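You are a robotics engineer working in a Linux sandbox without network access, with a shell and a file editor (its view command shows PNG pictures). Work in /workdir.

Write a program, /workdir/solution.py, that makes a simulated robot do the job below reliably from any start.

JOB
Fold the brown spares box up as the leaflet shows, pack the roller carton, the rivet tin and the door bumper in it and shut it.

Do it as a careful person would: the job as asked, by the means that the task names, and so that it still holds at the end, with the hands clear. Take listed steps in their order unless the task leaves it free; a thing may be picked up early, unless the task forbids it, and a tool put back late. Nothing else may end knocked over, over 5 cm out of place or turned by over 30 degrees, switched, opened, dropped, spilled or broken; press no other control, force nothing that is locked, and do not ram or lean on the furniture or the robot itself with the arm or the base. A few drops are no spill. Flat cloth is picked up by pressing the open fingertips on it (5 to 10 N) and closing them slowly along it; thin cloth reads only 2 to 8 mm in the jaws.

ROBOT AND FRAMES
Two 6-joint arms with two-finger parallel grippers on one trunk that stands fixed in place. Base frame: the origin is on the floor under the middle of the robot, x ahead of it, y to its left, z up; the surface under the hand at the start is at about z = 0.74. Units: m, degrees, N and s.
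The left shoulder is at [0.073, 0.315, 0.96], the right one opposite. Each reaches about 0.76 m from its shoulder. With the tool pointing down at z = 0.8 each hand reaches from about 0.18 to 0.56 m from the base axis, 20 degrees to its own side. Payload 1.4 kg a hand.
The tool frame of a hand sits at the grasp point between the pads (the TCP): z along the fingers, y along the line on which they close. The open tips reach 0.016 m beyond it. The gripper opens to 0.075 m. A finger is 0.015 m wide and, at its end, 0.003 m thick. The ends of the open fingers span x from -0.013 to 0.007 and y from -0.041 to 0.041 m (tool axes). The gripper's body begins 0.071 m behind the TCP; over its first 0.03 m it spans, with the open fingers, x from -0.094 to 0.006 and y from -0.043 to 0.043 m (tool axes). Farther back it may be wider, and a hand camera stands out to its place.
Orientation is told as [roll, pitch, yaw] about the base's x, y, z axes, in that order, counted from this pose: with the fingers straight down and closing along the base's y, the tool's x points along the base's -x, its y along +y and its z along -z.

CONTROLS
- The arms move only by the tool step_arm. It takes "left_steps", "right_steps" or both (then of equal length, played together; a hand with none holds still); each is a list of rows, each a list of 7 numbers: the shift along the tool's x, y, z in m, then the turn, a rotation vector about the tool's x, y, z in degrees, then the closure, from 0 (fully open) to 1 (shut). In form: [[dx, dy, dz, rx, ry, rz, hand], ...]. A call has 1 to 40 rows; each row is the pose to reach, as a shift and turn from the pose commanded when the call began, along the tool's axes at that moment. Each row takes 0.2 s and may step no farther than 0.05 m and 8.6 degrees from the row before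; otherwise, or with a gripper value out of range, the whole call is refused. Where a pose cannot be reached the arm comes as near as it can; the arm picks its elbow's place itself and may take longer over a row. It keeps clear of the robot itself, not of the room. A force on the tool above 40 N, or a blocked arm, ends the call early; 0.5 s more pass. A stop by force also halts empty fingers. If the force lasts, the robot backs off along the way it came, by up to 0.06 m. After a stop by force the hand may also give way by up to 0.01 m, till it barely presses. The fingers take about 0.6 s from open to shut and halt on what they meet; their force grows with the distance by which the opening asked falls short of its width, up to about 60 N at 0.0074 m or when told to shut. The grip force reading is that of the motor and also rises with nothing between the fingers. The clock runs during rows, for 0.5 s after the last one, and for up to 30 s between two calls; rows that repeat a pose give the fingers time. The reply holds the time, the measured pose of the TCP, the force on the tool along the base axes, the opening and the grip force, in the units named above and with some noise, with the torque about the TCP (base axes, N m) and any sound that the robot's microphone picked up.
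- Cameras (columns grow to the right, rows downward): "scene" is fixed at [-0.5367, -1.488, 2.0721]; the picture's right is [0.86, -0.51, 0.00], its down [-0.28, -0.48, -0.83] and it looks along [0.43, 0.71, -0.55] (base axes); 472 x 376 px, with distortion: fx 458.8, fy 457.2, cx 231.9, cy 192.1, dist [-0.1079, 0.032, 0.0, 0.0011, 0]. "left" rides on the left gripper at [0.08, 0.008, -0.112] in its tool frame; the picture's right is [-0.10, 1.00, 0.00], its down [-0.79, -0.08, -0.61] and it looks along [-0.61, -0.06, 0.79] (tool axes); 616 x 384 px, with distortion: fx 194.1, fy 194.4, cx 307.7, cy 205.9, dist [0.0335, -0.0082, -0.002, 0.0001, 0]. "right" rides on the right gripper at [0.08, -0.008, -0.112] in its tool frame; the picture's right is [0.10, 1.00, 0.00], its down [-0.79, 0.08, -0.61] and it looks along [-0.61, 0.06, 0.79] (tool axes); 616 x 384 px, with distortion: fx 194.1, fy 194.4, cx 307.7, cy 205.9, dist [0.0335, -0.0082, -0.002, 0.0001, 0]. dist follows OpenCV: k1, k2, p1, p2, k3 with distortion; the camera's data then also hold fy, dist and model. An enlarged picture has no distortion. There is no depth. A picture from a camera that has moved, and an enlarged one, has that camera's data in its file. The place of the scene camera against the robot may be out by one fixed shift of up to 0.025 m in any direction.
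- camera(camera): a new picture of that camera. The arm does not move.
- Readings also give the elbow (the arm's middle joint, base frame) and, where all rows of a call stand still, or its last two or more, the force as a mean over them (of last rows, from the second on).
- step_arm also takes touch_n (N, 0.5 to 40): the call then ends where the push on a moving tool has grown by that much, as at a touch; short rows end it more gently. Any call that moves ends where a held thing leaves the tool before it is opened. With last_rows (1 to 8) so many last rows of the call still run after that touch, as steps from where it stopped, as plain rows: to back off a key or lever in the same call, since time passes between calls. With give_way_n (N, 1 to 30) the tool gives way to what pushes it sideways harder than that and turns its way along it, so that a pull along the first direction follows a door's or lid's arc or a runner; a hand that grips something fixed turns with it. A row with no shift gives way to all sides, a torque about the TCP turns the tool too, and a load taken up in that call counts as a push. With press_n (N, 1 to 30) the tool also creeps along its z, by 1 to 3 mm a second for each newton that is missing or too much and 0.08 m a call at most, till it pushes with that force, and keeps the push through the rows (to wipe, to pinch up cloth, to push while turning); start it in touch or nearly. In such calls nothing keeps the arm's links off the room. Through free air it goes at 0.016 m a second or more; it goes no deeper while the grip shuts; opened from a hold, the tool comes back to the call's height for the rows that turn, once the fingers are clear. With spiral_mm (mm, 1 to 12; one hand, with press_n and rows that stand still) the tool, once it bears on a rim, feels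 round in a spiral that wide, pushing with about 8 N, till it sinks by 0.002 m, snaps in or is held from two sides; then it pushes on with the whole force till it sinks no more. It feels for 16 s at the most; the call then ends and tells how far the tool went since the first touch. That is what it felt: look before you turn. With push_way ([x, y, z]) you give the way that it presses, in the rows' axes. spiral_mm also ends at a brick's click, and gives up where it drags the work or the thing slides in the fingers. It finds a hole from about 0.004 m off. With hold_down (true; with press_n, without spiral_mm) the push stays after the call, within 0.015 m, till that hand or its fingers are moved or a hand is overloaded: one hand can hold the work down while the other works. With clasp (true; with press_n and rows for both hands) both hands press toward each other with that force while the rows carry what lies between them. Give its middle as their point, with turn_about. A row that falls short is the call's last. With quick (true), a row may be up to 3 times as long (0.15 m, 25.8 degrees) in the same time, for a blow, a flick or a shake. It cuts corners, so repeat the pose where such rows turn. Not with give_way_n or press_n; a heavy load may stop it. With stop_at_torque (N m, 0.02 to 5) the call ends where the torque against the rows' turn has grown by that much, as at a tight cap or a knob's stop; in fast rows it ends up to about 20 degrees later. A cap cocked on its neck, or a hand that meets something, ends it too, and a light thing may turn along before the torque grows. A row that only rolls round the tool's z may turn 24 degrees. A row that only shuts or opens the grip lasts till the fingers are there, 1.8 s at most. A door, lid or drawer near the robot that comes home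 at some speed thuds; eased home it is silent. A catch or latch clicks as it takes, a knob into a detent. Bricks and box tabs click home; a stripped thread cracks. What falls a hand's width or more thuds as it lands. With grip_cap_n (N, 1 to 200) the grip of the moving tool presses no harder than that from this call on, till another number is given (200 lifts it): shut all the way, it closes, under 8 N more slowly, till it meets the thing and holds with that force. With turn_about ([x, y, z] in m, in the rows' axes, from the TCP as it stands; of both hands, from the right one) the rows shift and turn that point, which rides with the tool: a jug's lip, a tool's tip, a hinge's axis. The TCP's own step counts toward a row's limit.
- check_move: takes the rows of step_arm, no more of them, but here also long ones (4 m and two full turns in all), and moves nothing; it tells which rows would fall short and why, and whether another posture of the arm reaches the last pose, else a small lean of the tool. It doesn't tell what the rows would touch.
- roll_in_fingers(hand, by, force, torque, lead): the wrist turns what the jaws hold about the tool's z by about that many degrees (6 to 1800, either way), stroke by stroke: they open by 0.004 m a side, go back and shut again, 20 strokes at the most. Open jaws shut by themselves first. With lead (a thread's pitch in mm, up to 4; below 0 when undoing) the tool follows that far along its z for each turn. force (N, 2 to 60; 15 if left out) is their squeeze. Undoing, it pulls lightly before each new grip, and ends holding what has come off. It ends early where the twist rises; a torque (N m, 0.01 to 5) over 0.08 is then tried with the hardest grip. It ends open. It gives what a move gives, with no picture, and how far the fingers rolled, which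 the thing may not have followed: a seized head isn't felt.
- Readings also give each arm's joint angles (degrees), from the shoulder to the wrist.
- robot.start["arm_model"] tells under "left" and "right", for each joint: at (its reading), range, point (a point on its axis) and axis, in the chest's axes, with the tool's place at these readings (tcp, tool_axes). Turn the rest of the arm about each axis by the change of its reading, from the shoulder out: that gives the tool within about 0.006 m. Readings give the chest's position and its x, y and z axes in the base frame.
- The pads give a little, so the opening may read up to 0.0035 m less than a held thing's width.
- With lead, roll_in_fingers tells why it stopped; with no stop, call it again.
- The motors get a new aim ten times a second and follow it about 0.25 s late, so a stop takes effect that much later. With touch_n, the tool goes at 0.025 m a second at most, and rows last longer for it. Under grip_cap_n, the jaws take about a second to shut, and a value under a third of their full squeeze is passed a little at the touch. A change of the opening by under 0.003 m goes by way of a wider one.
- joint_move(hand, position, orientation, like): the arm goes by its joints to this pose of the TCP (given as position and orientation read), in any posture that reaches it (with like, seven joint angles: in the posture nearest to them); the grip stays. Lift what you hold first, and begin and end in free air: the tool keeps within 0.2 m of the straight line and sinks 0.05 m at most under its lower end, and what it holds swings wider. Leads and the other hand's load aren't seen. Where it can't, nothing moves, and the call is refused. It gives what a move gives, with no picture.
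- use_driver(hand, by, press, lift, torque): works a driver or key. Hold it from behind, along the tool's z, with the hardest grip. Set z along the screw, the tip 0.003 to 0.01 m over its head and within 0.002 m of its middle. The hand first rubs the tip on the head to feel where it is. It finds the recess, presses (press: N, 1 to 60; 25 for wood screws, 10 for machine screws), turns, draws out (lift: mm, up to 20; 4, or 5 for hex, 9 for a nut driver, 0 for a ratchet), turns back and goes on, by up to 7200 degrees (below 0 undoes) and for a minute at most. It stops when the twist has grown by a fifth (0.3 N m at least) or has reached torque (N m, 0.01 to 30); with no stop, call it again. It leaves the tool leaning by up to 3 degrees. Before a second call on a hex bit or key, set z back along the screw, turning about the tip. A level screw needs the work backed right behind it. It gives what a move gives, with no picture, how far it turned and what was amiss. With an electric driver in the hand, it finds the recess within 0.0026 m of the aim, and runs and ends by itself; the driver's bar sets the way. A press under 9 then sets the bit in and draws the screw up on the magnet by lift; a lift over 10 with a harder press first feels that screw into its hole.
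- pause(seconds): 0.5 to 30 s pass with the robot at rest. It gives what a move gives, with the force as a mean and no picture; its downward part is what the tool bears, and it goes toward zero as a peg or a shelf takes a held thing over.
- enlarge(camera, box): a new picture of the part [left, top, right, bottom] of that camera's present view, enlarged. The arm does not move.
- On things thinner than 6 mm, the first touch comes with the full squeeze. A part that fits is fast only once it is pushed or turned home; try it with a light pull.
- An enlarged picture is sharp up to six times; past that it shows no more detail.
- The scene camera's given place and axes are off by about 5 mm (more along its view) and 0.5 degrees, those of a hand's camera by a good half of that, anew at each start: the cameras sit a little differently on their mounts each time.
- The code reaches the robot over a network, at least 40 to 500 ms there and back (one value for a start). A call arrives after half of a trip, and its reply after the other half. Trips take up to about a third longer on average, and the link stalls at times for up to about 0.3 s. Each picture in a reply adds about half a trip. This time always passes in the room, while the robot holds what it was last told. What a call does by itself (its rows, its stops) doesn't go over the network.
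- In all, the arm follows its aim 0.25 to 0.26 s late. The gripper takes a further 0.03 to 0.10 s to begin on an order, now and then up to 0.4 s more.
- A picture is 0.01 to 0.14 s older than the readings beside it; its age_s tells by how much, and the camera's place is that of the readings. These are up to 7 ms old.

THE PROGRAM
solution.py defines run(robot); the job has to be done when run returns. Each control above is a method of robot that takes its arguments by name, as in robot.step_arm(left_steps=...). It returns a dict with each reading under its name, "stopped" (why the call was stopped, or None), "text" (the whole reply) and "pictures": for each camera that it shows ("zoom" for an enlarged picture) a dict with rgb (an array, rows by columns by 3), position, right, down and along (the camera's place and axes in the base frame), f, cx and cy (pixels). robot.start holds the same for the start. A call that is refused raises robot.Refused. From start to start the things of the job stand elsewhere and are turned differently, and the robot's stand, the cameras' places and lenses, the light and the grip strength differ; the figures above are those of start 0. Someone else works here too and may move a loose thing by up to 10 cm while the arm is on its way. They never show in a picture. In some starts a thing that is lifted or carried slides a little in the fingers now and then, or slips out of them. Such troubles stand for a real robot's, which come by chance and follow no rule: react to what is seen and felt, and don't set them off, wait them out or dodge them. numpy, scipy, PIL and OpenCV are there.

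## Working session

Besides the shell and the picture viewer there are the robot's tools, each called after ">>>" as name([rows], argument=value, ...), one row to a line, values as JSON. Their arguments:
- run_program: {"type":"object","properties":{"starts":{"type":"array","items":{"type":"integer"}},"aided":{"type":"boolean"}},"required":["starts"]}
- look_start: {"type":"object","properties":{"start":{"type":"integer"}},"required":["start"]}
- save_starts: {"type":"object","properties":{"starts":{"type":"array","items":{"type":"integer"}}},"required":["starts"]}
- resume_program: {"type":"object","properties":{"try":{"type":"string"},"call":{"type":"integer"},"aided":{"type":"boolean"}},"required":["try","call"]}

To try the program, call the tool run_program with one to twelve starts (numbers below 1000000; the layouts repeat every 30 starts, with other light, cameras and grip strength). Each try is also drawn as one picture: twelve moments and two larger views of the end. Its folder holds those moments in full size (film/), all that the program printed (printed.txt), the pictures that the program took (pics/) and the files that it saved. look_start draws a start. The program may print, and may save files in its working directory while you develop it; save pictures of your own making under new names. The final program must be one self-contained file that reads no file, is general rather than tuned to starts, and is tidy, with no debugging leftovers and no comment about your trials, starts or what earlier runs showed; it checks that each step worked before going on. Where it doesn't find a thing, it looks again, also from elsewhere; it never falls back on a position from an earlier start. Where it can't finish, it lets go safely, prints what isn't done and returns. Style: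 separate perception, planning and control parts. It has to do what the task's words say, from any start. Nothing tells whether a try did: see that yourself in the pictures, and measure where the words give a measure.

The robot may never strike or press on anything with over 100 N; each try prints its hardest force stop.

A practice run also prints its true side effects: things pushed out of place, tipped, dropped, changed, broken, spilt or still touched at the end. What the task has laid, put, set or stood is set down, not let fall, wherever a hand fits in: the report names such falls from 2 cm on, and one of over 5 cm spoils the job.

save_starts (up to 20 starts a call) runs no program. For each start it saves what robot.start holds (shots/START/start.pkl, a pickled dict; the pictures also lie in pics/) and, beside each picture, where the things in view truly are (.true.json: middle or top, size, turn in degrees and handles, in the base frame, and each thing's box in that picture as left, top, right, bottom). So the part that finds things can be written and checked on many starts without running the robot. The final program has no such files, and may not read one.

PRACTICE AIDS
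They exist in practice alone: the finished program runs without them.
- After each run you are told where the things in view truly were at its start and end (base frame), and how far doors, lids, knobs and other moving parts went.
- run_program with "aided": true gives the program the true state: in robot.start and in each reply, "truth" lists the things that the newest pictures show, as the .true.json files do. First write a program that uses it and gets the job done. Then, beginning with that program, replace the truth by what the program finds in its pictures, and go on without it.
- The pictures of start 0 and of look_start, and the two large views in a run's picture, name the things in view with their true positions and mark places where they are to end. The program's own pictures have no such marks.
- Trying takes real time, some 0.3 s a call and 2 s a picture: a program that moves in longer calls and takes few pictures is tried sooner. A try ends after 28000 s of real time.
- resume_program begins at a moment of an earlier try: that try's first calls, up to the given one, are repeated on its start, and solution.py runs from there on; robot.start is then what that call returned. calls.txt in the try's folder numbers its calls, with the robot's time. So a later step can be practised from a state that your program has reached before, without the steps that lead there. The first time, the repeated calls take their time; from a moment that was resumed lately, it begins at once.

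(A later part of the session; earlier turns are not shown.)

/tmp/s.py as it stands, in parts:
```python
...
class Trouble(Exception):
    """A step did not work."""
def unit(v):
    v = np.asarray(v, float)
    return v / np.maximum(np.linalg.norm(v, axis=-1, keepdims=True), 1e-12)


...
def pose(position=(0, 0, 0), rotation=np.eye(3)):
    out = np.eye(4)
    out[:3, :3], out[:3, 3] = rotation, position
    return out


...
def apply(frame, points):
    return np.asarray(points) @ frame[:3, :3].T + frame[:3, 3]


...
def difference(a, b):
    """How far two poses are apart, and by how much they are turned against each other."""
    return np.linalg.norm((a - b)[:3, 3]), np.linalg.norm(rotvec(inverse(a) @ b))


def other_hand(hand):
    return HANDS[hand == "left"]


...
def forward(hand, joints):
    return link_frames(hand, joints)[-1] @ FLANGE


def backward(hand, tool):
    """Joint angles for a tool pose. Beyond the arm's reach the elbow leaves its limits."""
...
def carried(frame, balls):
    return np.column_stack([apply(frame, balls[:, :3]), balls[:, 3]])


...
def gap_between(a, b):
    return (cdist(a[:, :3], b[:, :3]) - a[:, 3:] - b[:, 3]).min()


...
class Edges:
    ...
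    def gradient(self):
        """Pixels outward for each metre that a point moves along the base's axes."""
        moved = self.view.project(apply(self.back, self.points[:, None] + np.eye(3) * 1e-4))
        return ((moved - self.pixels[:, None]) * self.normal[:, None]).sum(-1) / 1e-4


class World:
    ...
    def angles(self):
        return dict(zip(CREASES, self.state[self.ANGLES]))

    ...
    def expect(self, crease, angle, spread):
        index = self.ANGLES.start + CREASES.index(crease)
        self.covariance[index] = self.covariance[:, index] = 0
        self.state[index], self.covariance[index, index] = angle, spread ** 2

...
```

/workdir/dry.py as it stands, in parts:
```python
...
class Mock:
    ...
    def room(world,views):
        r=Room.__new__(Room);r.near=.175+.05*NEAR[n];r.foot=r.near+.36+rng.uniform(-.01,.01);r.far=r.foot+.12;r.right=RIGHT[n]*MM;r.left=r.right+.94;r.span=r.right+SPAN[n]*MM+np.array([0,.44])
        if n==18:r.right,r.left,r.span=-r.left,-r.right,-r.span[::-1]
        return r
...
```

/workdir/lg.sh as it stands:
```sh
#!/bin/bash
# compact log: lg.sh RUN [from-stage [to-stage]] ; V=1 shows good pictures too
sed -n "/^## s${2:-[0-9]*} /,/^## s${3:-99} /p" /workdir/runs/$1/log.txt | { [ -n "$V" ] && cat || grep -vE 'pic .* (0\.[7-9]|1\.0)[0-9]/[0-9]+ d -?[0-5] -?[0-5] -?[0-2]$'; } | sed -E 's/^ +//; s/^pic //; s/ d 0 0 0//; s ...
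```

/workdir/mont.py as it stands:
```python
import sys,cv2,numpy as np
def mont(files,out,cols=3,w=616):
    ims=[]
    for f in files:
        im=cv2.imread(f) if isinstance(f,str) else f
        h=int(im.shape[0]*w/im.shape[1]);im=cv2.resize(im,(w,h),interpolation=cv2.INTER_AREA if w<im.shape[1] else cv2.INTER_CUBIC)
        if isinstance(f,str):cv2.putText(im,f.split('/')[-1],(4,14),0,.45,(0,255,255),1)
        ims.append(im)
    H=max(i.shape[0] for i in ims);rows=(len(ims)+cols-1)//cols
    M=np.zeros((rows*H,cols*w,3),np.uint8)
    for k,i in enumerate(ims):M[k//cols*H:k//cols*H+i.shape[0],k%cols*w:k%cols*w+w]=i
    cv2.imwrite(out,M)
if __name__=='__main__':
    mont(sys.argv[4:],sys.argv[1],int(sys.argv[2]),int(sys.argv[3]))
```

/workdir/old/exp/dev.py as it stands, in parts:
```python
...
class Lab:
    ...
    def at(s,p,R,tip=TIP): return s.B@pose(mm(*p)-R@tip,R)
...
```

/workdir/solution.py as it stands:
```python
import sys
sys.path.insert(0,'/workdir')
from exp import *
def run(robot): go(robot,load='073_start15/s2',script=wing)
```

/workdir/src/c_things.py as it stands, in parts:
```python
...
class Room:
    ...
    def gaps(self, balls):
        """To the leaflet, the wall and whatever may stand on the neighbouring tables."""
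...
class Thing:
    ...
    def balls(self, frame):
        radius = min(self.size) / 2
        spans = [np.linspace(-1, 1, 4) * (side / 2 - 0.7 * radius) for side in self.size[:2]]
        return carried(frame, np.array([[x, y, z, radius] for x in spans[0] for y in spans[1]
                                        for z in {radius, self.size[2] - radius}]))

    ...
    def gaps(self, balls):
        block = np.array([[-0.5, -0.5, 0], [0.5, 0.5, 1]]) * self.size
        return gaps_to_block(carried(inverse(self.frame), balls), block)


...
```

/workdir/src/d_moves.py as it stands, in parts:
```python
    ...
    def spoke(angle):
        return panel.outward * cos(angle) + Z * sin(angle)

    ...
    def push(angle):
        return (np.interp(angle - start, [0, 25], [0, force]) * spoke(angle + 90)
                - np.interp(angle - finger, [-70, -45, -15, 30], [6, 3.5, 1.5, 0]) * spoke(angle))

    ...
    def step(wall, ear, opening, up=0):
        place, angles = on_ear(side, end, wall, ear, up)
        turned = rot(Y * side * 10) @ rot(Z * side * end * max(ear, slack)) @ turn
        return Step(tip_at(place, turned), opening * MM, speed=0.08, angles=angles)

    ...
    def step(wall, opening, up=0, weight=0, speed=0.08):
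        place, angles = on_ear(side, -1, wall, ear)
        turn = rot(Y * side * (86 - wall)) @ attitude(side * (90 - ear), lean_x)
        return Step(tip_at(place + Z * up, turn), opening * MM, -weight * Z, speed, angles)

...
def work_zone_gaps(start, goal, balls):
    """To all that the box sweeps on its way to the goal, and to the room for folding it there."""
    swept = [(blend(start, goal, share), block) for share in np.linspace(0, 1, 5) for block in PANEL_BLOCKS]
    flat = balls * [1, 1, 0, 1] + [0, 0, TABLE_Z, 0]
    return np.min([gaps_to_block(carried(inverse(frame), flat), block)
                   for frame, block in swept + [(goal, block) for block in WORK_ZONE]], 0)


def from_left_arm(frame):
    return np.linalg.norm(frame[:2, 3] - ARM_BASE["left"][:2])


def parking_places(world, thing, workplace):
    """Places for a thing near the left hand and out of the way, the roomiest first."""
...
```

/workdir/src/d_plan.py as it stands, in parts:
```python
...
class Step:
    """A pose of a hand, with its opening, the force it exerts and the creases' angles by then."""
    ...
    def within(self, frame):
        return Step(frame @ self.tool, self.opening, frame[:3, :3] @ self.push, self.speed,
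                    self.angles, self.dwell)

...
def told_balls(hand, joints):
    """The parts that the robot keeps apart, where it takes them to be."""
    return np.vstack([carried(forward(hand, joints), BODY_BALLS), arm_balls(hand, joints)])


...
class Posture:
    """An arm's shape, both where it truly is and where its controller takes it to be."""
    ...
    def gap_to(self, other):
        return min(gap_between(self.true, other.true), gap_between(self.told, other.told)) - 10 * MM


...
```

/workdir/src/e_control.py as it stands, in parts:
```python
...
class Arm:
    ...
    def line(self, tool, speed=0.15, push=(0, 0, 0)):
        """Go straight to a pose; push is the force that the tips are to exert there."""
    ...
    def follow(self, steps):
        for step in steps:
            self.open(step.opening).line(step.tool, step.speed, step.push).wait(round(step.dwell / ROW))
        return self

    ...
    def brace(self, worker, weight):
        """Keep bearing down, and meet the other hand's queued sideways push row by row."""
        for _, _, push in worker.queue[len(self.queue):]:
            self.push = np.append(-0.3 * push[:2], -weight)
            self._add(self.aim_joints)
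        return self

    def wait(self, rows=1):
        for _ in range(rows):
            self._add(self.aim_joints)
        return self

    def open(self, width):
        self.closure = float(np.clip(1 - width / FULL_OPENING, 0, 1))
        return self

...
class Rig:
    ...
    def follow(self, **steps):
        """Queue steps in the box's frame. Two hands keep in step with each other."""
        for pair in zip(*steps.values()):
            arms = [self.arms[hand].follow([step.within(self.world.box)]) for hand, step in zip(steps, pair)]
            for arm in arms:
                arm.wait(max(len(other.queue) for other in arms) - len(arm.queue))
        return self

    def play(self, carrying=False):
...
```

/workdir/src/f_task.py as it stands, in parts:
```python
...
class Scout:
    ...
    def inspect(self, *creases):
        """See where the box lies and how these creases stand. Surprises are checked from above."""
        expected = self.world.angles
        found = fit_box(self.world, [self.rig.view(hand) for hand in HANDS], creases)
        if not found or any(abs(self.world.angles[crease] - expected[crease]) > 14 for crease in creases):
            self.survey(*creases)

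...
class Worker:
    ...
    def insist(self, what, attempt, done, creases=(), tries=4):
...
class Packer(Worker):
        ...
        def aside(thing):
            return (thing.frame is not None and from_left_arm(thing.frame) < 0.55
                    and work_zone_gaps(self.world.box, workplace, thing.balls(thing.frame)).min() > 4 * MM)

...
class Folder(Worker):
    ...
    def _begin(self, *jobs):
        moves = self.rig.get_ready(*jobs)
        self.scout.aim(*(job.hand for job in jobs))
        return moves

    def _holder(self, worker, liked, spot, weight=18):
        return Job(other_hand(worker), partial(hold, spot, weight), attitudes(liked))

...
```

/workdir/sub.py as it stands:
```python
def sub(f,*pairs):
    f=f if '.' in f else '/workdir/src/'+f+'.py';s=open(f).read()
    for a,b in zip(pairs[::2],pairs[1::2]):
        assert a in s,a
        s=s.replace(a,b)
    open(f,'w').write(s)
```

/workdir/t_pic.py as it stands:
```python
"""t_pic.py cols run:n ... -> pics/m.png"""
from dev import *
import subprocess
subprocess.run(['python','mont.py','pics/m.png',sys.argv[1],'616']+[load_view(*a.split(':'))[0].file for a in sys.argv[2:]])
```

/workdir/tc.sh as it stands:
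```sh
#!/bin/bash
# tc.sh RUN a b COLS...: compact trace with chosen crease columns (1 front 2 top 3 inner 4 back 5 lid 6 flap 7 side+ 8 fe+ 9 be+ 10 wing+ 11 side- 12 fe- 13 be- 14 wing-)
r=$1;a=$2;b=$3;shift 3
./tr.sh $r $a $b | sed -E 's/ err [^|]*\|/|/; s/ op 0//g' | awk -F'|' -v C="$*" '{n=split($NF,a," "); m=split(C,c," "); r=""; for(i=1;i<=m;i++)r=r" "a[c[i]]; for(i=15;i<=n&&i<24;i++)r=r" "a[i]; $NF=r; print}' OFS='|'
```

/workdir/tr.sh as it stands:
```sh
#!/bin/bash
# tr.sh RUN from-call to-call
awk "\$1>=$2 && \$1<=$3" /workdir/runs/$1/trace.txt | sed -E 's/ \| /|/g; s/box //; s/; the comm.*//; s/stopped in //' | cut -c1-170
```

```bash
cd /workdir; cat runs/074*/watch.txt
```

```text
117 -88 -230 16 | -148 -228 12 | F 1 1 3 push [0. 0. 0.] A 10
118 -88 -230 9 | -149 -228 5 | F 0 0 3 push [0. 0. 0.] A 10
119 -88 -231 8 | -149 -228 4 | F -6 -2 10 push [ 1.2 -0.  -0.2] A 10
120 -72 -228 12 | -132 -226 7 | F -4 -1 3 push [ 3.5 -0.  -0.7] A 10
121 -71 -229 8 | -132 -227 3 | F -13 -1 7 push [ 5.9 -0.  -1.1] A 8
122 -70 -229 15 | -130 -227 11 | F -6 1 -5 push [ 5.3 -0.  -0.1] A 17
123 -67 -229 24 | -128 -227 20 | F -8 0 -4 push [ 4.8 -0.   0.4] A 30
124 -62 -229 30 | -122 -227 28 | F -6 1 -4 push [ 4.2 -0.   0. ] A 42
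125 -58 -229 32 | -119 -227 32 | F -11 2 3 push [ 3.8 -0.  -0.3] A 48
126 -57 -230 31 | -117 -227 33 | F -9 0 -1 push [ 3.6 -0.  -0.8] A 51
127 -57 -230 28 | -118 -227 32 | F -12 1 3 push [ 3.4 -0.  -1.3] A 50
128 -61 -230 22 | -122 -227 29 | F -13 0 5 push [ 3.  -0.  -1.9] A 44
129 -66 -230 14 | -126 -227 24 | F -15 2 6 push [ 2.4 -0.  -2.7] A 34
130 -69 -230 7 | -129 -227 17 | F -13 1 9 push [ 1.6 -0.  -3.2] A 26
131 -69 -230 7 | -129 -227 18 | F -12 0 8 push [ 1.6 -0.  -3.2] A 26
132 -69 -230 7 | -129 -227 18 | F -12 0 8 push [ 1.6 -0.  -3.2] A 26
133 -69 -230 7 | -129 -227 17 | F -12 0 9 push [ 1.6 -0.  -3.2] A 26
134 -69 -230 7 | -129 -227 18 | F -12 -1 8 push [ 2.  -0.  -4.1] A 26
135 -69 -230 7 | -129 -227 18 | F -14 0 8 push [ 2.  -0.  -4.1] A 26
136 -69 -230 7 | -129 -227 18 | F -13 0 9 push [ 2.  -0.  -4.1] A 26
137 -70 -230 7 | -130 -227 18 | F -13 0 10 push [ 2.  -0.  -4.1] A 26
138 -70 -230 7 | -130 -227 18 | F -13 0 9 push [ 2.  -0.  -4.1] A 26
139 -70 -230 7 | -130 -227 18 | F -11 0 11 push [ 2.5 -0.  -5. ] A 26
140 -70 -230 7 | -130 -227 18 | F -11 -1 10 push [ 2.5 -0.  -5. ] A 26
141 -70 -230 7 | -130 -227 18 | F -12 -1 10 push [ 2.5 -0.  -5. ] A 26
142 -70 -230 7 | -130 -227 18 | F -12 -2 9 push [ 2.5 -0.  -5. ] A 26
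143 -70 -230 7 | -130 -227 18 | F -11 -1 11 push [ 2.5 -0.  -5. ] A 26
144 -70 -230 7 | -130 -227 18 | F -12 0 10 push [ 2.5 -0.  -5. ] A 26
145 -70 -230 7 | -130 -227 18 | F -10 -1 10 push [ 2.5 -0.  -5. ] A 26
146 -70 -230 7 | -130 -227 18 | F -11 0 10 push [ 2.5 -0.  -5. ] A 26
147 -70 -230 7 | -130 -227 18 | F -12 -1 10 push [ 2.5 -0.  -5. ] A 26
148 -70 -230 7 | -130 -227 18 | F -12 -2 10 push [ 2.5 -0.  -5. ] A 26
149 -70 -230 7 | -130 -227 18 | F -11 -1 10 push [ 2.5 -0.  -5. ] A 26
150 -64 -230 18 | -124 -227 26 | F -3 -2 0 push [ 1.8 -0.  -1.6] A 38
151 -57 -229 28 | -118 -227 33 | F 0 1 -1 push [ 1.1 -0.  -0.5] A 50
152 -59 -230 33 | -120 -227 35 | F 2 0 -2 push [0. 0. 0.] A 45
153 -41 -227 58 | -101 -224 53 | F 0 -2 -4 push [0. 0. 0.] A 24
154 -40 -227 88 | -100 -224 83 | F -2 0 -4 push [0. 0. 0.] A 24
```

```bash
cd /workdir && python - <<'EOF'
from sub import sub
sub('d_moves','''        face = max(angle, finger)
        place = hinge + width * spoke(angle) - 12 * spoke(face) - thickness * spoke(face + 90)
''','''        face = max(angle, finger)
        overlap = np.interp(angle - finger, [-25, 10], [np.clip(width * sin(start) - 2, 5, 12), 12])
        place = hinge + width * spoke(angle) - overlap * spoke(face) - thickness * spoke(face + 90)
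''',
'''    over = [Step(at(start, 16, 8), opening), Step(at(start, 16), opening, speed=0.02),
            Step(at(start), opening, push(start), 0.03)]
    over += [Step(at(angle), opening, push(angle), 0.06, {crease: angle})
             for angle in np.linspace(start, top, int(abs(top - start) / 8) + 2)[1:]]
''','''    meet = [Step(at(start, 16, 8), opening), Step(at(start, 16), opening, speed=0.02),
            Step(at(start), opening, push(start), 0.03)]
    over = [Step(at(angle), opening, push(angle), 0.06, {crease: angle})
            for angle in np.linspace(start, top, int(abs(top - start) / 8) + 2)]
''',
'''opening)], over,
            back''','''opening)], meet, over,
            back''')
sub('e_control','''    def slide(self, start, goal):''','''    def push_along(self, arm, steps, weight):
        """Follow steps against a resistance, never far ahead of the fingertips and harder where they stall.

        The other hand bears down with this weight meanwhile.
        """
        steps = [step.within(self.world.box) for step in steps]
        places = np.array([apply(step.tool, TIP) for step in steps])
        ways = [unit(way) for way in np.gradient(places, axis=0)]
        told = reached = extra = 0
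        while told < len(steps) - 1:
            ahead = np.clip(reached + 4, told, len(steps) - 1)
            extra = extra + 1 if ahead == told else extra * (0.5 if ahead > told + 1 else 1)
            if extra > 5:
                raise Trouble("the panel does not give way")
            for k in range(told, ahead + 1):
                arm.line(steps[k].tool, steps[k].speed, steps[k].push + extra * ways[reached])
            self.arms[other_hand(arm.hand)].brace(arm, weight)
            self.play()
            told, reached = ahead, np.linalg.norm(places - apply(arm.tool, TIP), axis=1).argmin()

    def slide(self, start, goal):''')
sub('f_task','''(_, press), (_, over, back) = self._begin(self._holder(edge.hand, *edge.holder),
                                                      Job(edge.hand, pushing_over, turns))
            self.rig.follow(**{holder.hand: press}).play()
            self.rig.follow(**{edge.hand: over})
            holder.brace(arm.wait(5), 18)
            self.rig.play()
''','''(_, press), (_, meet, over, back) = self._begin(self._holder(edge.hand, *edge.holder),
                                                            Job(edge.hand, pushing_over, turns))
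            self.rig.follow(**{holder.hand: press}).play()
            self.rig.follow(**{edge.hand: meet}).push_along(arm, over, 18)
''','for seconds in (1.5, 4):','for seconds in (0.6, 1, 4.5):','154, -25, 3.6, 60 * MM','154, -25, 4.6, 60 * MM')
EOF
python dry.py 15 6 2>&1 | tail
```

```text
15 cpu 33 s 609 calls 261 pics 134 {'sliding the box': 5} {}
6 cpu 38 s 623 calls 262 pics 134 {'sliding the box': 5} {' the side-:plat l': 11}
```

```bash
cd /workdir && ./lg.sh 073_start2 0 2; echo; ./lg.sh 073_start7 10 11; ./lg.sh 073_start3 10 11;  ./lg.sh 073_start12 1 2; grep -h "lag " runs/073_start*/log.txt | sort | tr '\n' ';'
```

```text
## s0 call 0;2 l 0.94/296 d -2 6 -3;carton 401 222 ov 0.84 sh 0.84 err -6 0 1;tin 658 41 ov 0.77 sh 0.74 err -7 4 0;bumper 411 -612 ov 0.81 sh 0.88 err -7 4 -4;box 444 -64 -8 err -10 3 0.4 ;carton 399 223 ov 0.85 sh 0.85 err -8 1 -5;tin 655 41 ov 0.70 sh 0.70 err -10 4 0;bumper 412 -610 ov 0.81 sh 0.84 err -6 6 -2;room 275 770 615 -655 290 -495 -60;gauge [-9.   4.8  0. ] [-0.   0.   0.4]
s1 call 41;# moving carton aside 41 t62;carton 408 223 ov 0.82 sh 0.83 err 1 1 1;carton 531 216 ov 0.88 sh 0.88 err 1 -1 -0;# moving tin aside 48 t90;tin 662 38 err -3 1 0;tin 432 246 err 0 -2 0;# moving tin aside 54 t113;tin 434 247 err 2 -1 0;tin 432 245 err 2 -1 0;# moving tin aside 60 t131;tin 431 244 err 1 -2 0;tin 430 244 err 1 0 0;# moving tin aside 66 t148;tin 430 243 err 1 -1 0;tin 429 245 err 0 -1 0;!! STOPPED at 1 clear room for folding moving tin aside;

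## s10 call 204;# folding wing+ 204 t572;# lifting edge of wing+ 204 t572;# sliding box 204 t572;box 375 64 1 err 1 2 0.2 ;# sliding box 214 t605;box 375 77 1 err 1 1 0.3 ;!! lifting edge of wing+: a move was cut short (stopped in row 10 (right hand): arm was blocked (hand on something outside); commanded pose is now measured one);box 374 76 1 err -1 1 0.2 wing+=10/11 ;carton 327 303 ov 0.85 sh 0.85 err 3 1 -0;tin 435 348 ov 0.93 sh 0.82 err -1 -3 0;bumper 478 240 ov 0.85 sh 0.92 err 0 -4 3;# lifting edge of wing+ 239 t656;!! lifting edge of wing+: a move was cut short (stopped in row 10 (right hand): arm was blocked (hand on something outside); commanded pose is now measured one);box 374 76 2 err 0 1 0.1 wing+=16/16 ;carton 327 303 ov 0.86 sh 0.86 err 3 1 2;tin 435 347 err -1 -4 0;bumper 478 241 ov 0.86 sh 0.95 err 0 -3 1;# lifting edge of wing+ 256 t703;!! lifting edge of wing+: a move was cut short (stopped in row 10 (right hand): arm was blocked (hand on something outside); commanded pose is now measured one);box 372 75 1 err -1 1 0.1 wing+=19/20 ;carton 327 302 ov 0.86 sh 0.86 err 3 0 -0;tin 436 347 err 0 -4 0;bumper 476 240 ov 0.83 sh 0.92 err -2 -4 3;# lifting edge of wing+ 273 t749;box 367 76 1 err 0 1 0.3 wing+=23/22 ;box 367 76 0 err -1 1 0.4 wing+=21/22 ;carton 325 302 ov 0.85 sh 0.86 err 1 0 -2;tin 433 347 err -3 -4 0;bumper 476 240 ov 0.85 sh 0.91 err -2 -4 3;303 r 0.68/111 d 2 0 0;box 367 77 0 err 3 2 0.2 wing+=86/88 
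s11 call 303;
## s10 call 207;# folding wing+ 207 t510;# lifting edge of wing+ 207 t510;# sliding box 207 t510;box 371 59 1 err 1 0 0.2 inner=94/100 ;# sliding box 217 t546;box 373 72 1 err 1 0 0.2 inner=94/100 ;233 l 0.76/191 d 6 -1 0;box 374 72 1 err 0 0 0.4 inner=94/100 wing+=11/11 ;!! folding wing+: joint_move was refused (it found no way there; nothing moved);box 374 72 1 err 0 -1 -0.0 inner=94/100 wing+=11/11 ;carton 379 378 ov 0.80 sh 0.80 err 4 4 -1;tin 467 379 err 1 -2 0;bumper 451 276 ov 0.78 sh 0.88 err 0 -4 -4;# folding wing+ 254 t618;box 375 71 0 err 2 1 0.1 inner=94/100 wing+=90/93 
s11 call 267;
## s1 call 41;# moving carton aside 41 t83;44 l 0.69/48 d -2 -1 0;carton 362 179 ov 0.89 sh 0.89 err 2 -2 -0;carton 373 276 err 1 -1 2;# moving bumper aside 48 t114;!! moving bumper aside: no hand can take it;box 361 -73 -10 err 0 0 -0.1 ;carton 377 276 err 5 -1 -0;tin 487 272 ov 0.88 sh 0.88 err 0 -1 0;bumper 520 -491 ov 0.76 sh 0.77 err -1 10 1;# moving bumper aside 61 t144;bumper 523 -500 ov 0.84 sh 0.84 err 2 1 1;bumper 339 6 ov 0.83 sh 0.85 err 0 1 -0;# moving bumper aside 69 t177;bumper 338 5 ov 0.84 sh 0.85 err -1 0 -0;76 l 0.00/0 d 1 -1 1;bumper 265 260 ov 0.89 sh 0.83 err 1 -3 3
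s2 call 76;
  lag the finger s 0 -1 2;  lag the finger s 0 2 -1;  lag the finger s 0 2 1;  lag the finger s 0 3 0;  lag the finger s 0 4 -1;  lag the finger s 1 3 0;  lag the finger s 2 1 -1;  lag the finger s 2 1 1;  lag the finger s 2 3 1;  lag the finger s 2 4 1;  lag the finger s 3 3 2;  lag the flap did 1 0 1;  lag the flap did 2 1 -1;  lag the flap did 2 1 0;  lag the lid did  2 -1 3;  lag the lid did  3 1 3;  lag the lid did  4 0 5;
```

```bash
cd /workdir && ./tc.sh 073_start3 226 246 5 10; sed -n '/^--- 235 /,/^--- 241 /p' runs/073_start3/texts.txt | grep -vE "chest|elbow|allow a turn|torque|mean f" | cut -c1-260 | head -90; ./tc.sh 073_start7 225 234 5 10;  python t_pic.py 2 073_start2:6 073_start2:10 2>&1 | tail -2; ls runs/073_start2/views | head -30 | tr '\n' ' '
```

```text
227 l -41 228 220 op 74 ln 1|372 72 1| 0 0
228 r 109 -218 31 op 68 ln -5|372 72 1| 0 0
230 r 104 -217 2 op 60 ln -5|374 72 1| 0 0
231 r 100 -215 13 op 56 ln -7|374 72 1| 0 32
232 r 106 -219 54 op 68 ln -5|374 72 1| 0 11
235 l -41 228 223 ln 1|374 72 1| 0 11
236 l -46 -150 117 ln 5|374 72 1| 0 11
237 l -45 -151 108 op 15 ln 5|374 72 1| 0 11
238 374 72 1| 0 11
239 374 72 1| 0 11
240 l -46 -150 108 op 30 ln 5|374 72 1| 0 11
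241 374 72 1| 0 11
242 374 72 1| 0 11
243 l -44 -151 108 op 45 ln 5|374 72 1| 0 11
244 374 72 1| 0 11
245 374 72 1| 0 11
246 r 103 -220 131 op 75 ln -5|374 72 1| 0 11
--- 235 step_arm None
clock: 577.9
left_position: [0.3291, 0.3019, 0.9795]
left_orientation: [0.3, -0.7, -19.8]
left_wrist_force: [1.1, 0.4, -0.7]
left_opening: 0.0
left_grip_force: 43.4
left_joint angles: [2.4, 7.7, 0.0, 96.4, 75.2, 90.1, -17.3]
right_position: [0.4824, -0.1429, 0.8153]
right_orientation: [-6.3, -3.2, 93.3]
right_wrist_force: [-5.8, -1.9, 0.0]
right_opening: 0.0679
right_grip_force: 0.0
right_joint angles: [25.4, 43.7, 0.0, 82.1, 47.2, 89.4, -67.7]
--- 236 step_arm None
clock: 583.1
left_position: [0.3263, -0.0766, 0.8734]
left_orientation: [14.8, 1.4, -113.2]
left_wrist_force: [-3.7, 8.5, -1.0]
left_opening: 0.0
left_grip_force: 43.4
left_joint angles: [62.7, 41.2, 0.0, 74.7, 53.4, 100.4, -51.7]
left hand out of reach, approached as far as the arm can: row 22 (row 22: the arm would meet the other arm; short by 0.016 m and 0.0 degrees)
right_position: [0.4828, -0.1427, 0.8153]
right_orientation: [-6.3, -3.2, 93.3]
right_wrist_force: [-4.9, -1.1, -0.1]
right_opening: 0.0679
right_grip_force: 0.0
right_joint angles: [25.4, 43.8, 0.0, 82.0, 47.2, 89.4, -67.7]
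--- 237 step_arm None
clock: 586.1
left_position: [0.327, -0.0762, 0.8736]
left_orientation: [14.9, 1.3, -113.2]
left_wrist_force: [0.4, 1.0, -0.1]
left_opening: 0.0148
left_grip_force: 0.1
left_joint angles: [62.6, 41.1, 0.0, 74.7, 53.4, 100.4, -51.7]
left hand out of reach, approached as far as the arm can: row 7 (row 7: the arm would meet the other arm; short by 0.022 m and 1.0 degrees)
right_position: [0.4829, -0.1426, 0.8154]
right_orientation: [-6.3, -3.2, 93.3]
right_wrist_force: [-2.1, -1.2, 0.1]
right_opening: 0.0679
right_grip_force: 0.0
right_joint angles: [25.4, 43.8, 0.0, 82.0, 47.2, 89.4, -67.7]
--- 238 joint_move None
clock: 587.0
left_position: [0.3271, -0.0761, 0.8737]
left_orientation: [14.9, 1.3, -113.1]
left_wrist_force: [0.7, -0.3, -0.2]
left_opening: 0.0148
left_grip_force: 0.1
left_joint angles: [62.6, 41.1, 0.0, 74.7, 53.4, 100.4, -51.7]
right_position: [0.4829, -0.1426, 0.8154]
right_orientation: [-6.3, -3.2, 93.3]
right_wrist_force: [-3.8, -2.1, 0.0]
right_opening: 0.0679
right_grip_force: 0.0
right_joint angles: [25.4, 43.8, 0.0, 82.0, 47.2, 89.4, -67.7]
--- 239 joint_move None
clock: 587.9
left_position: [0.3271, -0.0761, 0.8736]
left_orientation: [14.9, 1.3, -113.1]
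left_wrist_force: [0.1, -0.5, 0.5]
left_opening: 0.0148
left_grip_force: 0.1
left_joint angles: [62.6, 41.1, 0.0, 74.7, 53.4, 100.4, -51.7]
right_position: [0.483, -0.1424, 0.8158]
right_orientation: [-6.4, -3.1, 93.3]
right_wrist_force: [0.7, 0.3, 0.2]
right_opening: 0.0679
right_grip_force: 0.0
right_joint angles: [25.4, 43.7, 0.0, 81.9, 47.2, 89.5, -67.7]
--- 240 step_arm None
clock: 590.3
left_position: [0.3272, -0.076, 0.8738]
left_orientation: [14.9, 1.3, -113.1]
left_wrist_force: [-0.5, 1.9, -0.4]
left_opening: 0.03
left_grip_force: 0.1
left_joint angles: [62.6, 41.1, 0.0, 74.7, 53.4, 100.4, -51.7]
left hand out of reach, approached as far as the arm can: row 7 (row 7: the arm would meet the other arm; short by 0.027 m and 1.0 degrees)
right_position: [0.483, -0.1423, 0.8157]
right_orientation: [-6.4, -3.2, 93.3]
right_wrist_force: [-1.5, -0.7, -0.3]
right_opening: 0.0679
right_grip_force: 0.2
right_joint angles: [25.4, 43.7, 0.0, 81.9, 47.2, 89.5, -67.7]
--- 241 joint_move None
225 r 108 -216 31 op 68 ln -5|375 77 1| 0 0
227 r 106 -217 2 op 60 ln -5|376 77 1| 0 0
228 r 114 -214 20 op 43 ln -6|374 77 1| 0 11 row 10 (right hand): the arm was blocked (hand
229 374 77 1| 0 11
230 374 77 1| 0 11
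231 r 90 -219 86 op 19 ln -5|374 77 1| 0 11
232 l -60 265 245 op 75 ln -10|374 77 1| 0 11
233 r -63 -399 244 op 75 ln 0|374 77 1| 0 11
1.pkl 10.pkl 11.pkl 14.pkl 16.pkl 18.pkl 2.pkl 20.pkl 22.pkl 25.pkl 27.pkl 29.pkl 3.pkl 31.pkl 33.pkl 36.pkl 37.pkl 40.pkl 41.pkl 44.pkl 48.pkl 50.pkl 54.pkl 56.pkl 6.pkl 60.pkl 62.pkl 66.pkl 68.pkl 7.pkl 
```

```bash
cd /workdir && sed -n 20,175p src/d_plan.py; sed -n '/^def hand_balls/,$p' src/b_arm.py
```

```text
class Step:
    """A pose of a hand, with its opening, the force it exerts and the creases' angles by then."""

    def __init__(self, tool, opening=0.0, push=(0, 0, 0), speed=0.1, angles=None, dwell=0.0):
        self.tool, self.opening, self.speed, self.dwell = tool, opening, speed, dwell
        self.push, self.angles = np.asarray(push, float), angles or {}

    def within(self, frame):
        return Step(frame @ self.tool, self.opening, frame[:3, :3] @ self.push, self.speed,
                    self.angles, self.dwell)

    def held_for(self, seconds):
        return Step(self.tool, self.opening, self.push, self.speed, self.angles, seconds)


def pushing(hand, joints, push):
    """The joint aims at which the soft arm exerts this force."""
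    if not push.any():
        return joints
    return joints + tip_jacobian(hand, joints) @ push / JOINT_STIFFNESS * (1 + GEAR_GIVE)


def told_balls(hand, joints):
    """The parts that the robot keeps apart, where it takes them to be."""
    return np.vstack([carried(forward(hand, joints), BODY_BALLS), arm_balls(hand, joints)])


def gap_to_box(box, angles, balls):
    """The gap to the panels that do not lie flat on the table."""
    frames = fold(angles)
    return min([gaps_to_block(carried(inverse(box @ frames[name]), balls), block).min()
                for name, block in zip(PANELS, PANEL_BLOCKS) if raised(name, frames[name])] + [1.0])


class Posture:
    """An arm's shape, both where it truly is and where its controller takes it to be."""

    def __init__(self, world, hand, joints, opening, push=np.zeros(3)):
        self.world, self.joints = world, joints
        self.aim = pushing(hand, joints, push)
        self.true = np.vstack([hand_balls(world.tool(hand, joints), opening),
                               arm_balls(hand, joints)])
        self.told = told_balls(hand, self.aim)

    @classmethod
    def at(cls, world, hand, step):
        return cls(world, hand, world.joints_for(hand, step.tool), step.opening, step.push)

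    def rooms(self, box=None, angles=None, touching=False, handled=None):
        """How much is to spare in each respect. While touching, the fingertips do not count."""
        world = self.world
        balls = self.true[self.true[:, 3] > 7 * MM] if touching else self.true
        bonus = 8 * MM * touching
        others = world.others(handled)
        return {"joints": min(spare_travel(self.joints), spare_travel(self.aim)),
                "platform": min(gaps_to_block(b, PLATFORM).min() for b in (self.true, self.told)) - 5 * MM,
                "table": (balls[:, 2] - balls[:, 3]).min() - TABLE_Z + bonus,
                "box": gap_to_box(world.box if box is None else box,
                                  {**world.angles, **(angles or {})}, balls) + bonus,
                "things": min([thing.gaps(self.true).min() for thing in others] + [1.0]) + bonus,
                "room": world.room.gaps(self.true).min() if world.room else 1.0}

    def gap_to(self, other):
        return min(gap_between(self.true, other.true), gap_between(self.told, other.told)) - 10 * MM


class Job:
    """What a hand is to do: a move for each of some variants, the best liked one first.

    A move is a list of phases, and a phase is a list of steps in the box's frame.
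    """

    def __init__(self, hand, move_for, variants, handled=None):
        self.hand, self.move_for, self.variants, self.handled = hand, move_for, variants, handled

    def options(self, world, boxes):
        for variant in self.variants:
            move = self.move_for(variant)
            steps = sum(move, [])
            steps = steps[::max(2, len(steps) // 12)] + [phase[-1] for phase in move]
            room, postures = np.inf, []
            for box in boxes:
                postures.append([])
                for step in itertools.takewhile(lambda _: room > -10 * MM, steps):
                    postures[-1].append(Posture.at(world, self.hand, step.within(box)))
                    room = min(room, *postures[-1][-1].rooms(box, step.angles, True, self.handled).values())
            yield room, move, postures


def choose_moves(world, *jobs, boxes=None, wanted=14 * MM):
    """For one job or two, the best liked moves that leave the wanted room, or else the most."""
    seen = [[], [] if len(jobs) == 2 else [(np.inf, None, [])]]
    best, choice = -3 * MM, None
    for options in itertools.zip_longest(*(job.options(world, boxes or [world.box]) for job in jobs)):
        for k, option in enumerate(options):
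            if option is None or option[0] <= best:
                continue
            seen[k].append(option)
            for partner in seen[1 - k]:
                room = min(option[0], partner[0])
                for a, b in itertools.chain(*map(itertools.product, option[2], partner[2])):
                    room = min(room, a.gap_to(b)) if room > best else room
                if room > best + 2 * MM * bool(choice):
                    best, choice = room, [option[1], partner[1]][::1 - 2 * k]
        if best >= wanted:
            break
    world.chosen = choice, best  # build: drop
    if not choice:
        raise Trouble("the hands have no room to work")
    return choice[:len(jobs)]


def find_way(world, hand, start, goal, opening, other, apart):
    """Joint angles that lead through free air to a goal so far apart from the other arm, or None."""
    def room(joints):
        posture = Posture(world, hand, joints, opening)
        return np.array([*posture.rooms().values(), posture.gap_to(other)])

    if room(goal)[-1] < apart:
        return None
    ends = [(joints, room(joints) - 2 * MM) for joints in (start, goal)]

    def clear(joints):
        aways = [(np.abs(joints - end).max() * MM, spare) for end, spare in ends]
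        needed = [np.maximum(spare + 0.3 * away, np.minimum(spare + 1.2 * away, 4 * MM)) for away, spare in aways]
        return (room(joints) > np.minimum(np.minimum(*needed), mm(4, 12, 25, 20, 20, 20, 15))).all()

    def passes(a, b):
        count = int(np.abs((b - a) * [1, 1, 1, 0.6, 0.5, 0.3]).max() / 2.5) + 1
        shares = sorted(np.arange(1, count) / count, key=lambda share: abs(share - 0.5))
        return all(clear(a + (b - a) * share) for share in shares)

    def stops(joints):
        tool = world.tool(hand, joints)
        aside = np.sign(ARM_BASE[hand][1]) * Y
        shifts = [Z * 0.05, Z * 0.12, (Z + aside) * 0.08, aside * 0.1, Z * 0.2, (Z + aside) * 0.16]
        return [world.joints_for(hand, pose(shift) @ tool) for shift in shifts]

    random = np.random.default_rng(0)
    fixed = [stop for pair in zip(stops(start), stops(goal)) for stop in pair] + [REST[hand]]
    drawn = [start + (goal - start) * random.uniform() + random.normal(0, 20, 6) for _ in range(120)]
    if passes(start, goal):
        return [goal]
    trees = [[[start]], [[goal]]]
    for stop in filter(clear, fixed + drawn):
        ways = [next((way + [stop] for way in tree[:8] if passes(way[-1], stop)), None)
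                for tree in trees]
        if all(ways):
            return ways[0][1:] + ways[1][-2::-1]
        for tree, way in zip(trees, ways):
            tree += [way] if way else []
    return None


REST = {hand: backward(hand, pose([0.33, side * 0.3, 0.98], attitude(-side * 20)))
        for hand, side in zip(HANDS, (1, -1))}
def hand_balls(tool, opening, camera=True):
    finger = FINGER_BALLS + [0, opening / 2, 0, 0]
    parts = [finger, finger * [1, -1, 1, 1], BODY_BALLS] + [CAMERA_BALLS] * camera
    return carried(tool, np.vstack(parts))


def arm_balls(hand, joints):
    """The forearm and the wrist with its motor."""
    frames = link_frames(hand, joints)
    return np.vstack([carried(frames[2], FOREARM_BALLS), carried(frames[3], WRIST_BALLS)])


def gap_between(a, b):
    return (cdist(a[:, :3], b[:, :3]) - a[:, 3:] - b[:, 3]).min()


def gaps_to_block(balls, block):
    beyond = np.maximum(block[0] - balls[:, :3], balls[:, :3] - block[1])
    return np.linalg.norm(np.maximum(beyond, 0), axis=1) + np.minimum(beyond.max(1), 0) - balls[:, 3]
```

View /workdir/pics/m.png

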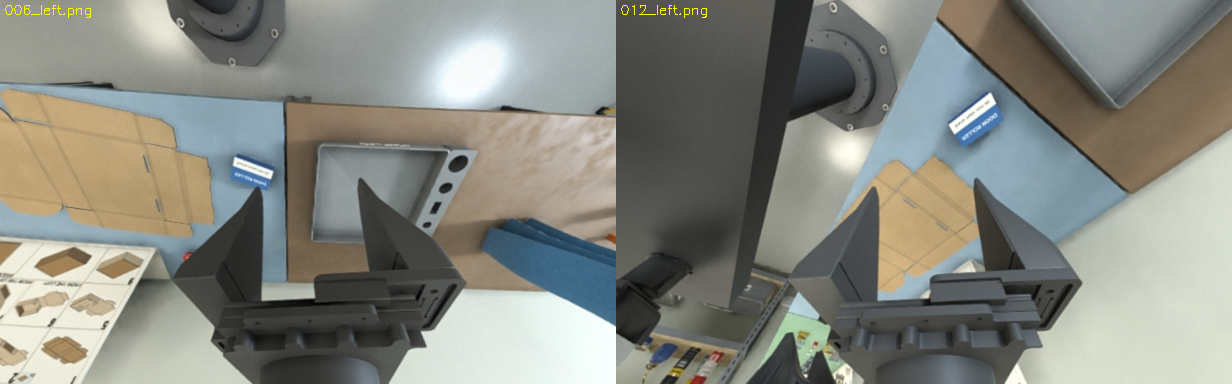

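```bash
cd /workdir && cat dry.py; sed -n '/^class Thing/,/^def things_to_pack/p' src/c_things.py; sed -n '/^FINGER_BALLS/,/^def hand_balls/p' src/b_arm.py
```

```text
"""kinematic dry run with ideal perception: python dry.py starts..."""
from dev import *
import json,collections
RIGHT=[-463,-515,-660,-460,-560,-560,-510,-560,-660,-560,-460,-660,-615,-560,-565,-460,-612,-660,-560,-610,-560,-560,-505,-660,-512,-660,-612,-562,-665,-555]
SPAN=[238,248,157,178,326,230,247,217,300,322,292,230,228,233,227,202,212,222,227,299,265,225,230,353,222,230,234,263,267,233]
NEAR=[2,2,2,1,2,2,1,2,2,2,0,2,0,1,0,1,1,1,2,0,2,2,2,0,2,2,0,0,0,0]
class Mock:
    class Refused(Exception):pass
    def __init__(s,n):
        s.start=pickle.load(open(f'/workdir/shots/{n}/start.pkl','rb'));s.r=dict(s.start,text='click',stopped=None);s.n=s.rows=s.pics=0;s.what='start';s.worst={};s.count=collections.Counter()
        s.T={h:Arm(h,None,s.start).reading for h in HANDS};s.op={h:.075 for h in HANDS};s.min=0;s.handled=None
        T={}
        for c in ['scene','right','left']:
            for t in json.load(open(f'/workdir/shots/{n}/pics/000_{c}.true.json'))['things']: T[t['name']]=t
        s.B,_=true_state(list(T.values()));s.things={k:pose([*t['centre'][:2],.74],rot(Z*t['yaw'])) for k,t in T.items() if 'yaw' in t and 'centre' in t}
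        if n==18:F=np.diag([1,-1,1,1.]);s.B=pose([s.B[0,3],-s.B[1,3],.74],rot(Z*23));s.things={k:F@t@F for k,t in s.things.items()}
        elif s.B[0,0]<0:s.B=s.B@pose(rotation=rot(Z*180))
    def mark(s,what):s.what=what;s.count[what]+=1
    def step_arm(s,**k):
        s.n+=1;base=dict(s.T);hs=[h for h in HANDS if h+'_steps' in k];w=s.rig.world
        for i in range(len(k[hs[0]+'_steps'])):
            s.rows+=1
            for h in hs:
                r=k[h+'_steps'][i];s.T[h]=base[h]@pose(r[:3],rot(r[3:6]));s.op[h]=(1-r[6])*.075
            if i%2:continue
            b={h:told_balls(h,backward(h,s.T[h])) for h in HANDS}
            for key,v in[('arms',gap_between(*b.values()))]+[('plat '+h[0],gaps_to_block(b[h],PLATFORM).min()+.005) for h in hs]+[('joint '+h[0],spare_travel(backward(h,s.T[h]))+.012) for h in hs]:
                if v<s.worst.get((s.what,key),.015):s.worst[s.what,key]=v;'-w' in sys.argv and print(s.n,i,key,round(v*1000),[ints(apply(inverse(w.box)@s.T[h],TIP)*1000) for h in HANDS])
        for h in hs:
            s.r[h+'_position']=s.T[h][:3,3];s.r[h+'_orientation']=Rotation.from_matrix(s.T[h][:3,:3]@DOWN).as_euler('xyz',degrees=True);s.r[h+'_opening']=max(s.op[h],s.min,.05*s.what.startswith('lifting'))
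        return dict(s.r)
    def joint_move(s,**k):return dict(s.r)
    def camera(s,**k):s.pics+=1;return s.start
def dry(n):
    m=Mock(n);w=World(things_to_pack());rig=m.rig=Rig(m,w);rng=np.random.default_rng(n)
    def fit_blank(world,views):
        world.place_box(m.B)
        for h in HANDS:world.state[world.ERRORS[h]]+=rng.normal(0,.8,17)*ERROR_SPREAD
        return True
    def room(world,views):
        r=Room.__new__(Room);r.near=.175+.05*NEAR[n];r.foot=r.near+.36+rng.uniform(-.01,.01);r.far=r.foot+.12;r.right=RIGHT[n]*MM;r.left=r.right+.94;r.span=r.right+SPAN[n]*MM+np.array([0,.44])
        if n==18:r.right,r.left,r.span=-r.left,-r.right,-r.span[::-1]
        return r
    def note(s,views,things):
        for t in things:t.frame=m.things[t.name]
        return []
    carry_=Packer.__dict__.get('_carry0',Packer._carry);Packer._carry0=carry_
    def carry2(s,hand,thing,move):
        g=inverse(thing.frame)@w.box@move[1][-1].tool;m.things[thing.name]=w.box@move[3][-1].tool@inverse(g);m.min=thing.size[1]
        if '-v' in sys.argv:print('  ',hand,thing.name,ints(thing.frame[:2,3]*1000),'->',ints(m.things[thing.name][:2,3]*1000),'tilt',np.degrees(np.arccos(-g[2,2])).round())
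        carry_(s,hand,thing,move);m.min=0
    Packer._carry=carry2;Scout._note_things=note
    f_task.fit_blank=fit_blank;f_task.Room=room;Arm.lag=np.zeros(3);f_task.colour_cast=lambda *a:1;Scout._lid_is_to_the_left=lambda s:False;f_task.fit_box=lambda *a,**k:True;f_task.find_mount=lambda v,t:(t,1);World.observe=lambda *a:1
    t0=time.time()
    try:
        for name,f in stages(rig)[:int(os.environ.get('N',99))]:
            t=time.time();f()
            if '-v' in sys.argv:print(m.what,'room',round(w.chosen[1]*1000),'cpu',round(time.time()-t),'t',m.rows//5)
        rig.stand_by()
    except Trouble as t:print('  STOPPED',name,t)
    print(n,'cpu',round(time.time()-t0),'s',m.rows//5,'calls',m.n,'pics',m.pics,{k[-16:]:v for k,v in m.count.items() if v>2},{k[0][-10:]+':'+k[1]:round(v*1000) for k,v in m.worst.items()},flush=True)
if __name__=='__main__':
    for a in sys.argv[1:]:
        if a[0]!='-':dry(int(a))
class Thing:
    """Something to pack. Its frame lies under its middle, with x along its longer side."""

    def __init__(self, name, size, slot, coloured, is_round=False):
        self.name, self.size, self.slot = name, mm(*size), mm(*slot, 0) + Z * BOARD
        self.coloured, self.is_round = coloured, is_round
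        self.rests = [self.size] if is_round else [self.size, self.size[[0, 2, 1]]]
        self.frame, self.packed = None, False

    def corners(self, frame, size):
        """The corners of its coloured part; of a tin that is the lid."""
        if self.is_round:
            turns = np.arange(0, 360, 20)
            shape = [(cos(turn) / 2, sin(turn) / 2, z) for turn in turns for z in (0.8, 1)]
        else:
            shape = list(itertools.product((-0.5, 0.5), (-0.5, 0.5), (0, 1)))
        return apply(frame, np.array(shape) * size)

    def balls(self, frame):
        radius = min(self.size) / 2
        spans = [np.linspace(-1, 1, 4) * (side / 2 - 0.7 * radius) for side in self.size[:2]]
        return carried(frame, np.array([[x, y, z, radius] for x in spans[0] for y in spans[1]
                                        for z in {radius, self.size[2] - radius}]))

    def in_slot(self, box):
        shift, turn = difference(box @ pose(self.slot), self.frame)
        return shift < 12 * MM and (self.is_round or abs(wrap(turn, 180)) < 20)

    def gaps(self, balls):
        block = np.array([[-0.5, -0.5, 0], [0.5, 0.5, 1]]) * self.size
        return gaps_to_block(carried(inverse(self.frame), balls), block)


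def blue_or_label(canvas):
    blue = warmth(canvas.rgb) < -0.2
    beside = cv2.dilate(blue.astype(np.uint8), np.ones((61, 61), np.uint8)) > 0
    return [blue | beside & (np.abs(warmth(canvas.rgb)) < 0.045) & (canvas.light > 1.05)]


def red(canvas):
    return [redness(canvas.rgb) > 0.16]


def black(canvas):
    return [(canvas.light < level) & (np.abs(warmth(canvas.rgb)) < 0.12) for level in (0.45, 0.62)]


def things_to_pack():
FINGER_BALLS = _finger_balls()
BODY_BALLS = mm(*[(x, y, -78, 12) for x in np.linspace(-4, -84, 5) for y in np.linspace(-35, 35, 5)],
                *[(-44, 0, z, 31) for z in range(-105, -190, -20)],
                (-88, -46, -72, 12), (-88, 46, -78, 12), (-78, 0, -95, 16))
CAMERA_BALLS = mm(*[(x, 0, -124, 10) for x in range(0, 80, 15)], (88, 0, -122, 24))
FOREARM_BALLS = mm((0, 0, 0, 50), *[(x, 0, 60, 38) for x in range(45, 246, 25)])
WRIST_BALLS = mm((40, 0, 0, 36), (74, 0, 35, 34), (74, 0, 67, 34))
PLATFORM = mm((-300, -440, 820), (160, 440, 860))


def carried(frame, balls):
    return np.column_stack([apply(frame, balls[:, :3]), balls[:, 3]])


def hand_balls(tool, opening, camera=True):
```

```bash
cd /workdir && cat > t_gap.py <<'EOF'
from dev import *
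def J(a):return np.array(a[:2]+a[3:],float)
def P(h,p,o):return backward(h,pose(p,Rotation.from_euler('xyz',o,degrees=True).as_matrix()@DOWN))
l=P('left',[0.3263,-0.0766,0.8734],[14.8,1.4,-113.2]);r=P('right',[0.4828,-0.1427,0.8153],[-6.3,-3.2,93.3])
a,b=told_balls('left',l),told_balls('right',r);D=cdist(a[:,:3],b[:,:3])-a[:,3:]-b[:,3]
i,j=np.unravel_index(D.argmin(),D.shape);print(D.min()*1000,i,j,a[i]*1000,b[j]*1000,len(BODY_BALLS),len(FOREARM_BALLS),len(WRIST_BALLS))
w=pickle.load(open('runs/073_start3/s11.pkl','rb'))[0]
print(Posture(w,'left',l,0).gap_to(Posture(w,'right',r,.068))*1000)
for dz in(.016,.04):
  T=pose([0,0,-dz])@forward('left',l);print(Posture(w,'left',backward('left',T),0).gap_to(Posture(w,'right',r,.068))*1000,gap_between(told_balls('left',backward('left',T)),b)*1000)
EOF
python t_gap.py
```

```text
33.71062596975979 45 37 [ 298.6 -162.4 1045.5   34. ] [ 362.7 -156.5 1129.3   38. ] 33 10 3
23.710625969759786
36.79579809831578 46.79579809831578
49.128672034076104 59.128672034076104
```

```bash
cd /workdir && python - <<'EOF'
from sub import sub
sub('b_arm','''FOREARM_BALLS = mm((0, 0, 0, 50), *[(x, 0, 60, 38) for x in range(45, 246, 25)])''',
'''FOREARM_BALLS = mm((0, 0, 0, 50), *[(x, 0, z, 38) for x in range(45, 246, 25) for z in (60, x / 4)])''')
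EOF
python t_gap.py; grep -n "def things_to_pack" -A8 src/c_things.py
```

```text
2.9067001491600504 54 39 [ 298.6 -162.4 1045.5   34. ] [ 325.3 -174.2 1114.5   38. ] 33 19 3
-7.09329985083995
7.614871834426983 17.61487183442698
27.672066286304016 37.672066286304016
103:def things_to_pack():
104-    return [Thing("roller carton", (75, 48, 22), (-30, 16), blue_or_label),
105-            Thing("rivet tin", (46, 46, 20), (46, 18), red, is_round=True),
106-            Thing("door bumper", (60, 26, 21), (0, -35), black)]
107-
108-
109-class Sighting:
110-    """Where a thing's shape fits a patch of its colour, and how well."""
111-
```

```bash
cd /workdir && python - <<'EOF'
from sub import sub
sub('c_things','''        radius = min(self.size) / 2
        spans = [np.linspace(-1, 1, 4) * (side / 2 - 0.7 * radius) for side in self.size[:2]]
        return carried(frame, np.array([[x, y, z, radius] for x in spans[0] for y in spans[1]
                                        for z in {radius, self.size[2] - radius}]))
''','''        radius = min(self.size) / 2
        grid = np.array(list(itertools.product(np.linspace(-1, 1, 4), repeat=2)))
        if self.is_round:
            grid /= np.maximum(np.linalg.norm(grid, axis=1, keepdims=True), 1)
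        return carried(frame, np.array([[x, y, z, radius] for x, y in grid * (self.size[:2] / 2 - 0.7 * radius)
                                        for z in {radius, self.size[2] - radius}]))
''')
sub('d_moves','''    gaps = [work_zone_gaps(world.box, workplace, flat), room.gaps(flat) - 50 * MM,
            flat[:, 0] - room.near - 5 * MM, room.left - flat[:, 1] - 15 * MM]''',
'''    gaps = [work_zone_gaps(world.box, workplace, flat) - 7 * MM, room.gaps(flat) - 50 * MM,
            flat[:, 0] - room.near - 5 * MM, room.left - flat[:, 1] - 12 * MM]''')
sub('f_task','''        def aside(thing):
            return (thing.frame is not None and from_left_arm(thing.frame) < 0.55
                    and work_zone_gaps(self.world.box, workplace, thing.balls(thing.frame)).min() > 4 * MM)
''','''        def aside(thing):
            if thing.frame is None or from_left_arm(thing.frame) > 0.55:
                return False
            return (work_zone_gaps(self.world.box, workplace, thing.balls(thing.frame)).min() > 4 * MM
                    or any(difference(place, thing.frame)[0] < 6 * MM
                           for place in parking_places(self.world, thing, workplace)))
''',
'''            self.world.expect(crease, 11 if held else 5, 4)
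            self.scout.inspect(crease)
            if held or self.world.angles[crease] > 8:
                self.pinched.add(crease)

        self.insist(f"lifting the edge of the {crease}", attempt, lambda: crease in self.pinched, [crease], 6)
''','''            self.world.expect(crease, 11 if held else 5, 4)
            self.scout.inspect(crease)
            if held:
                self.pinched.add(crease)

        def lifted():
            return crease in self.pinched or self.world.angles[crease] > 8

        self.insist(f"lifting the edge of the {crease}", attempt, lifted, [crease], 6)
''')
EOF
(N=3 python dry.py $(seq 0 14) > d1.txt 2>&1 &  N=3 python dry.py $(seq 15 29) > d2.txt 2>&1; wait); cat d1.txt d2.txt | cut -c1-150
```

```text
0 cpu 11 s 108 calls 50 pics 34 {} {}
1 cpu 10 s 115 calls 57 pics 38 {} {}
2 cpu 14 s 141 calls 59 pics 38 {} {}
3 cpu 11 s 110 calls 50 pics 34 {} {}
4 cpu 14 s 126 calls 56 pics 36 {} {}
5 cpu 10 s 110 calls 50 pics 34 {} {}
6 cpu 11 s 106 calls 51 pics 34 {} {}
7 cpu 13 s 120 calls 55 pics 36 {} {}
8 cpu 16 s 135 calls 59 pics 38 {} {}
9 cpu 9 s 108 calls 50 pics 34 {} {}
10 cpu 11 s 103 calls 50 pics 34 {} {}
11 cpu 19 s 143 calls 59 pics 38 {} {}
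12 cpu 11 s 124 calls 55 pics 36 {} {}
13 cpu 10 s 119 calls 56 pics 36 {} {}
14 cpu 10 s 105 calls 50 pics 34 {} {'start:joint l': 13}
15 cpu 10 s 106 calls 50 pics 34 {} {}
16 cpu 12 s 121 calls 55 pics 36 {} {}
17 cpu 17 s 141 calls 59 pics 38 {} {}
18 cpu 16 s 143 calls 60 pics 38 {} {}
19 cpu 12 s 115 calls 55 pics 36 {} {}
20 cpu 15 s 133 calls 56 pics 36 {} {}
21 cpu 12 s 126 calls 55 pics 36 {} {}
22 cpu 11 s 121 calls 54 pics 36 {} {}
23 cpu 11 s 119 calls 55 pics 36 {} {}
24 cpu 9 s 106 calls 50 pics 34 {} {}
25 cpu 14 s 122 calls 55 pics 36 {} {}
26 cpu 13 s 122 calls 55 pics 36 {} {}
27 cpu 10 s 104 calls 50 pics 34 {} {}
28 cpu 15 s 134 calls 59 pics 38 {} {}
29 cpu 15 s 138 calls 59 pics 38 {} {}
```

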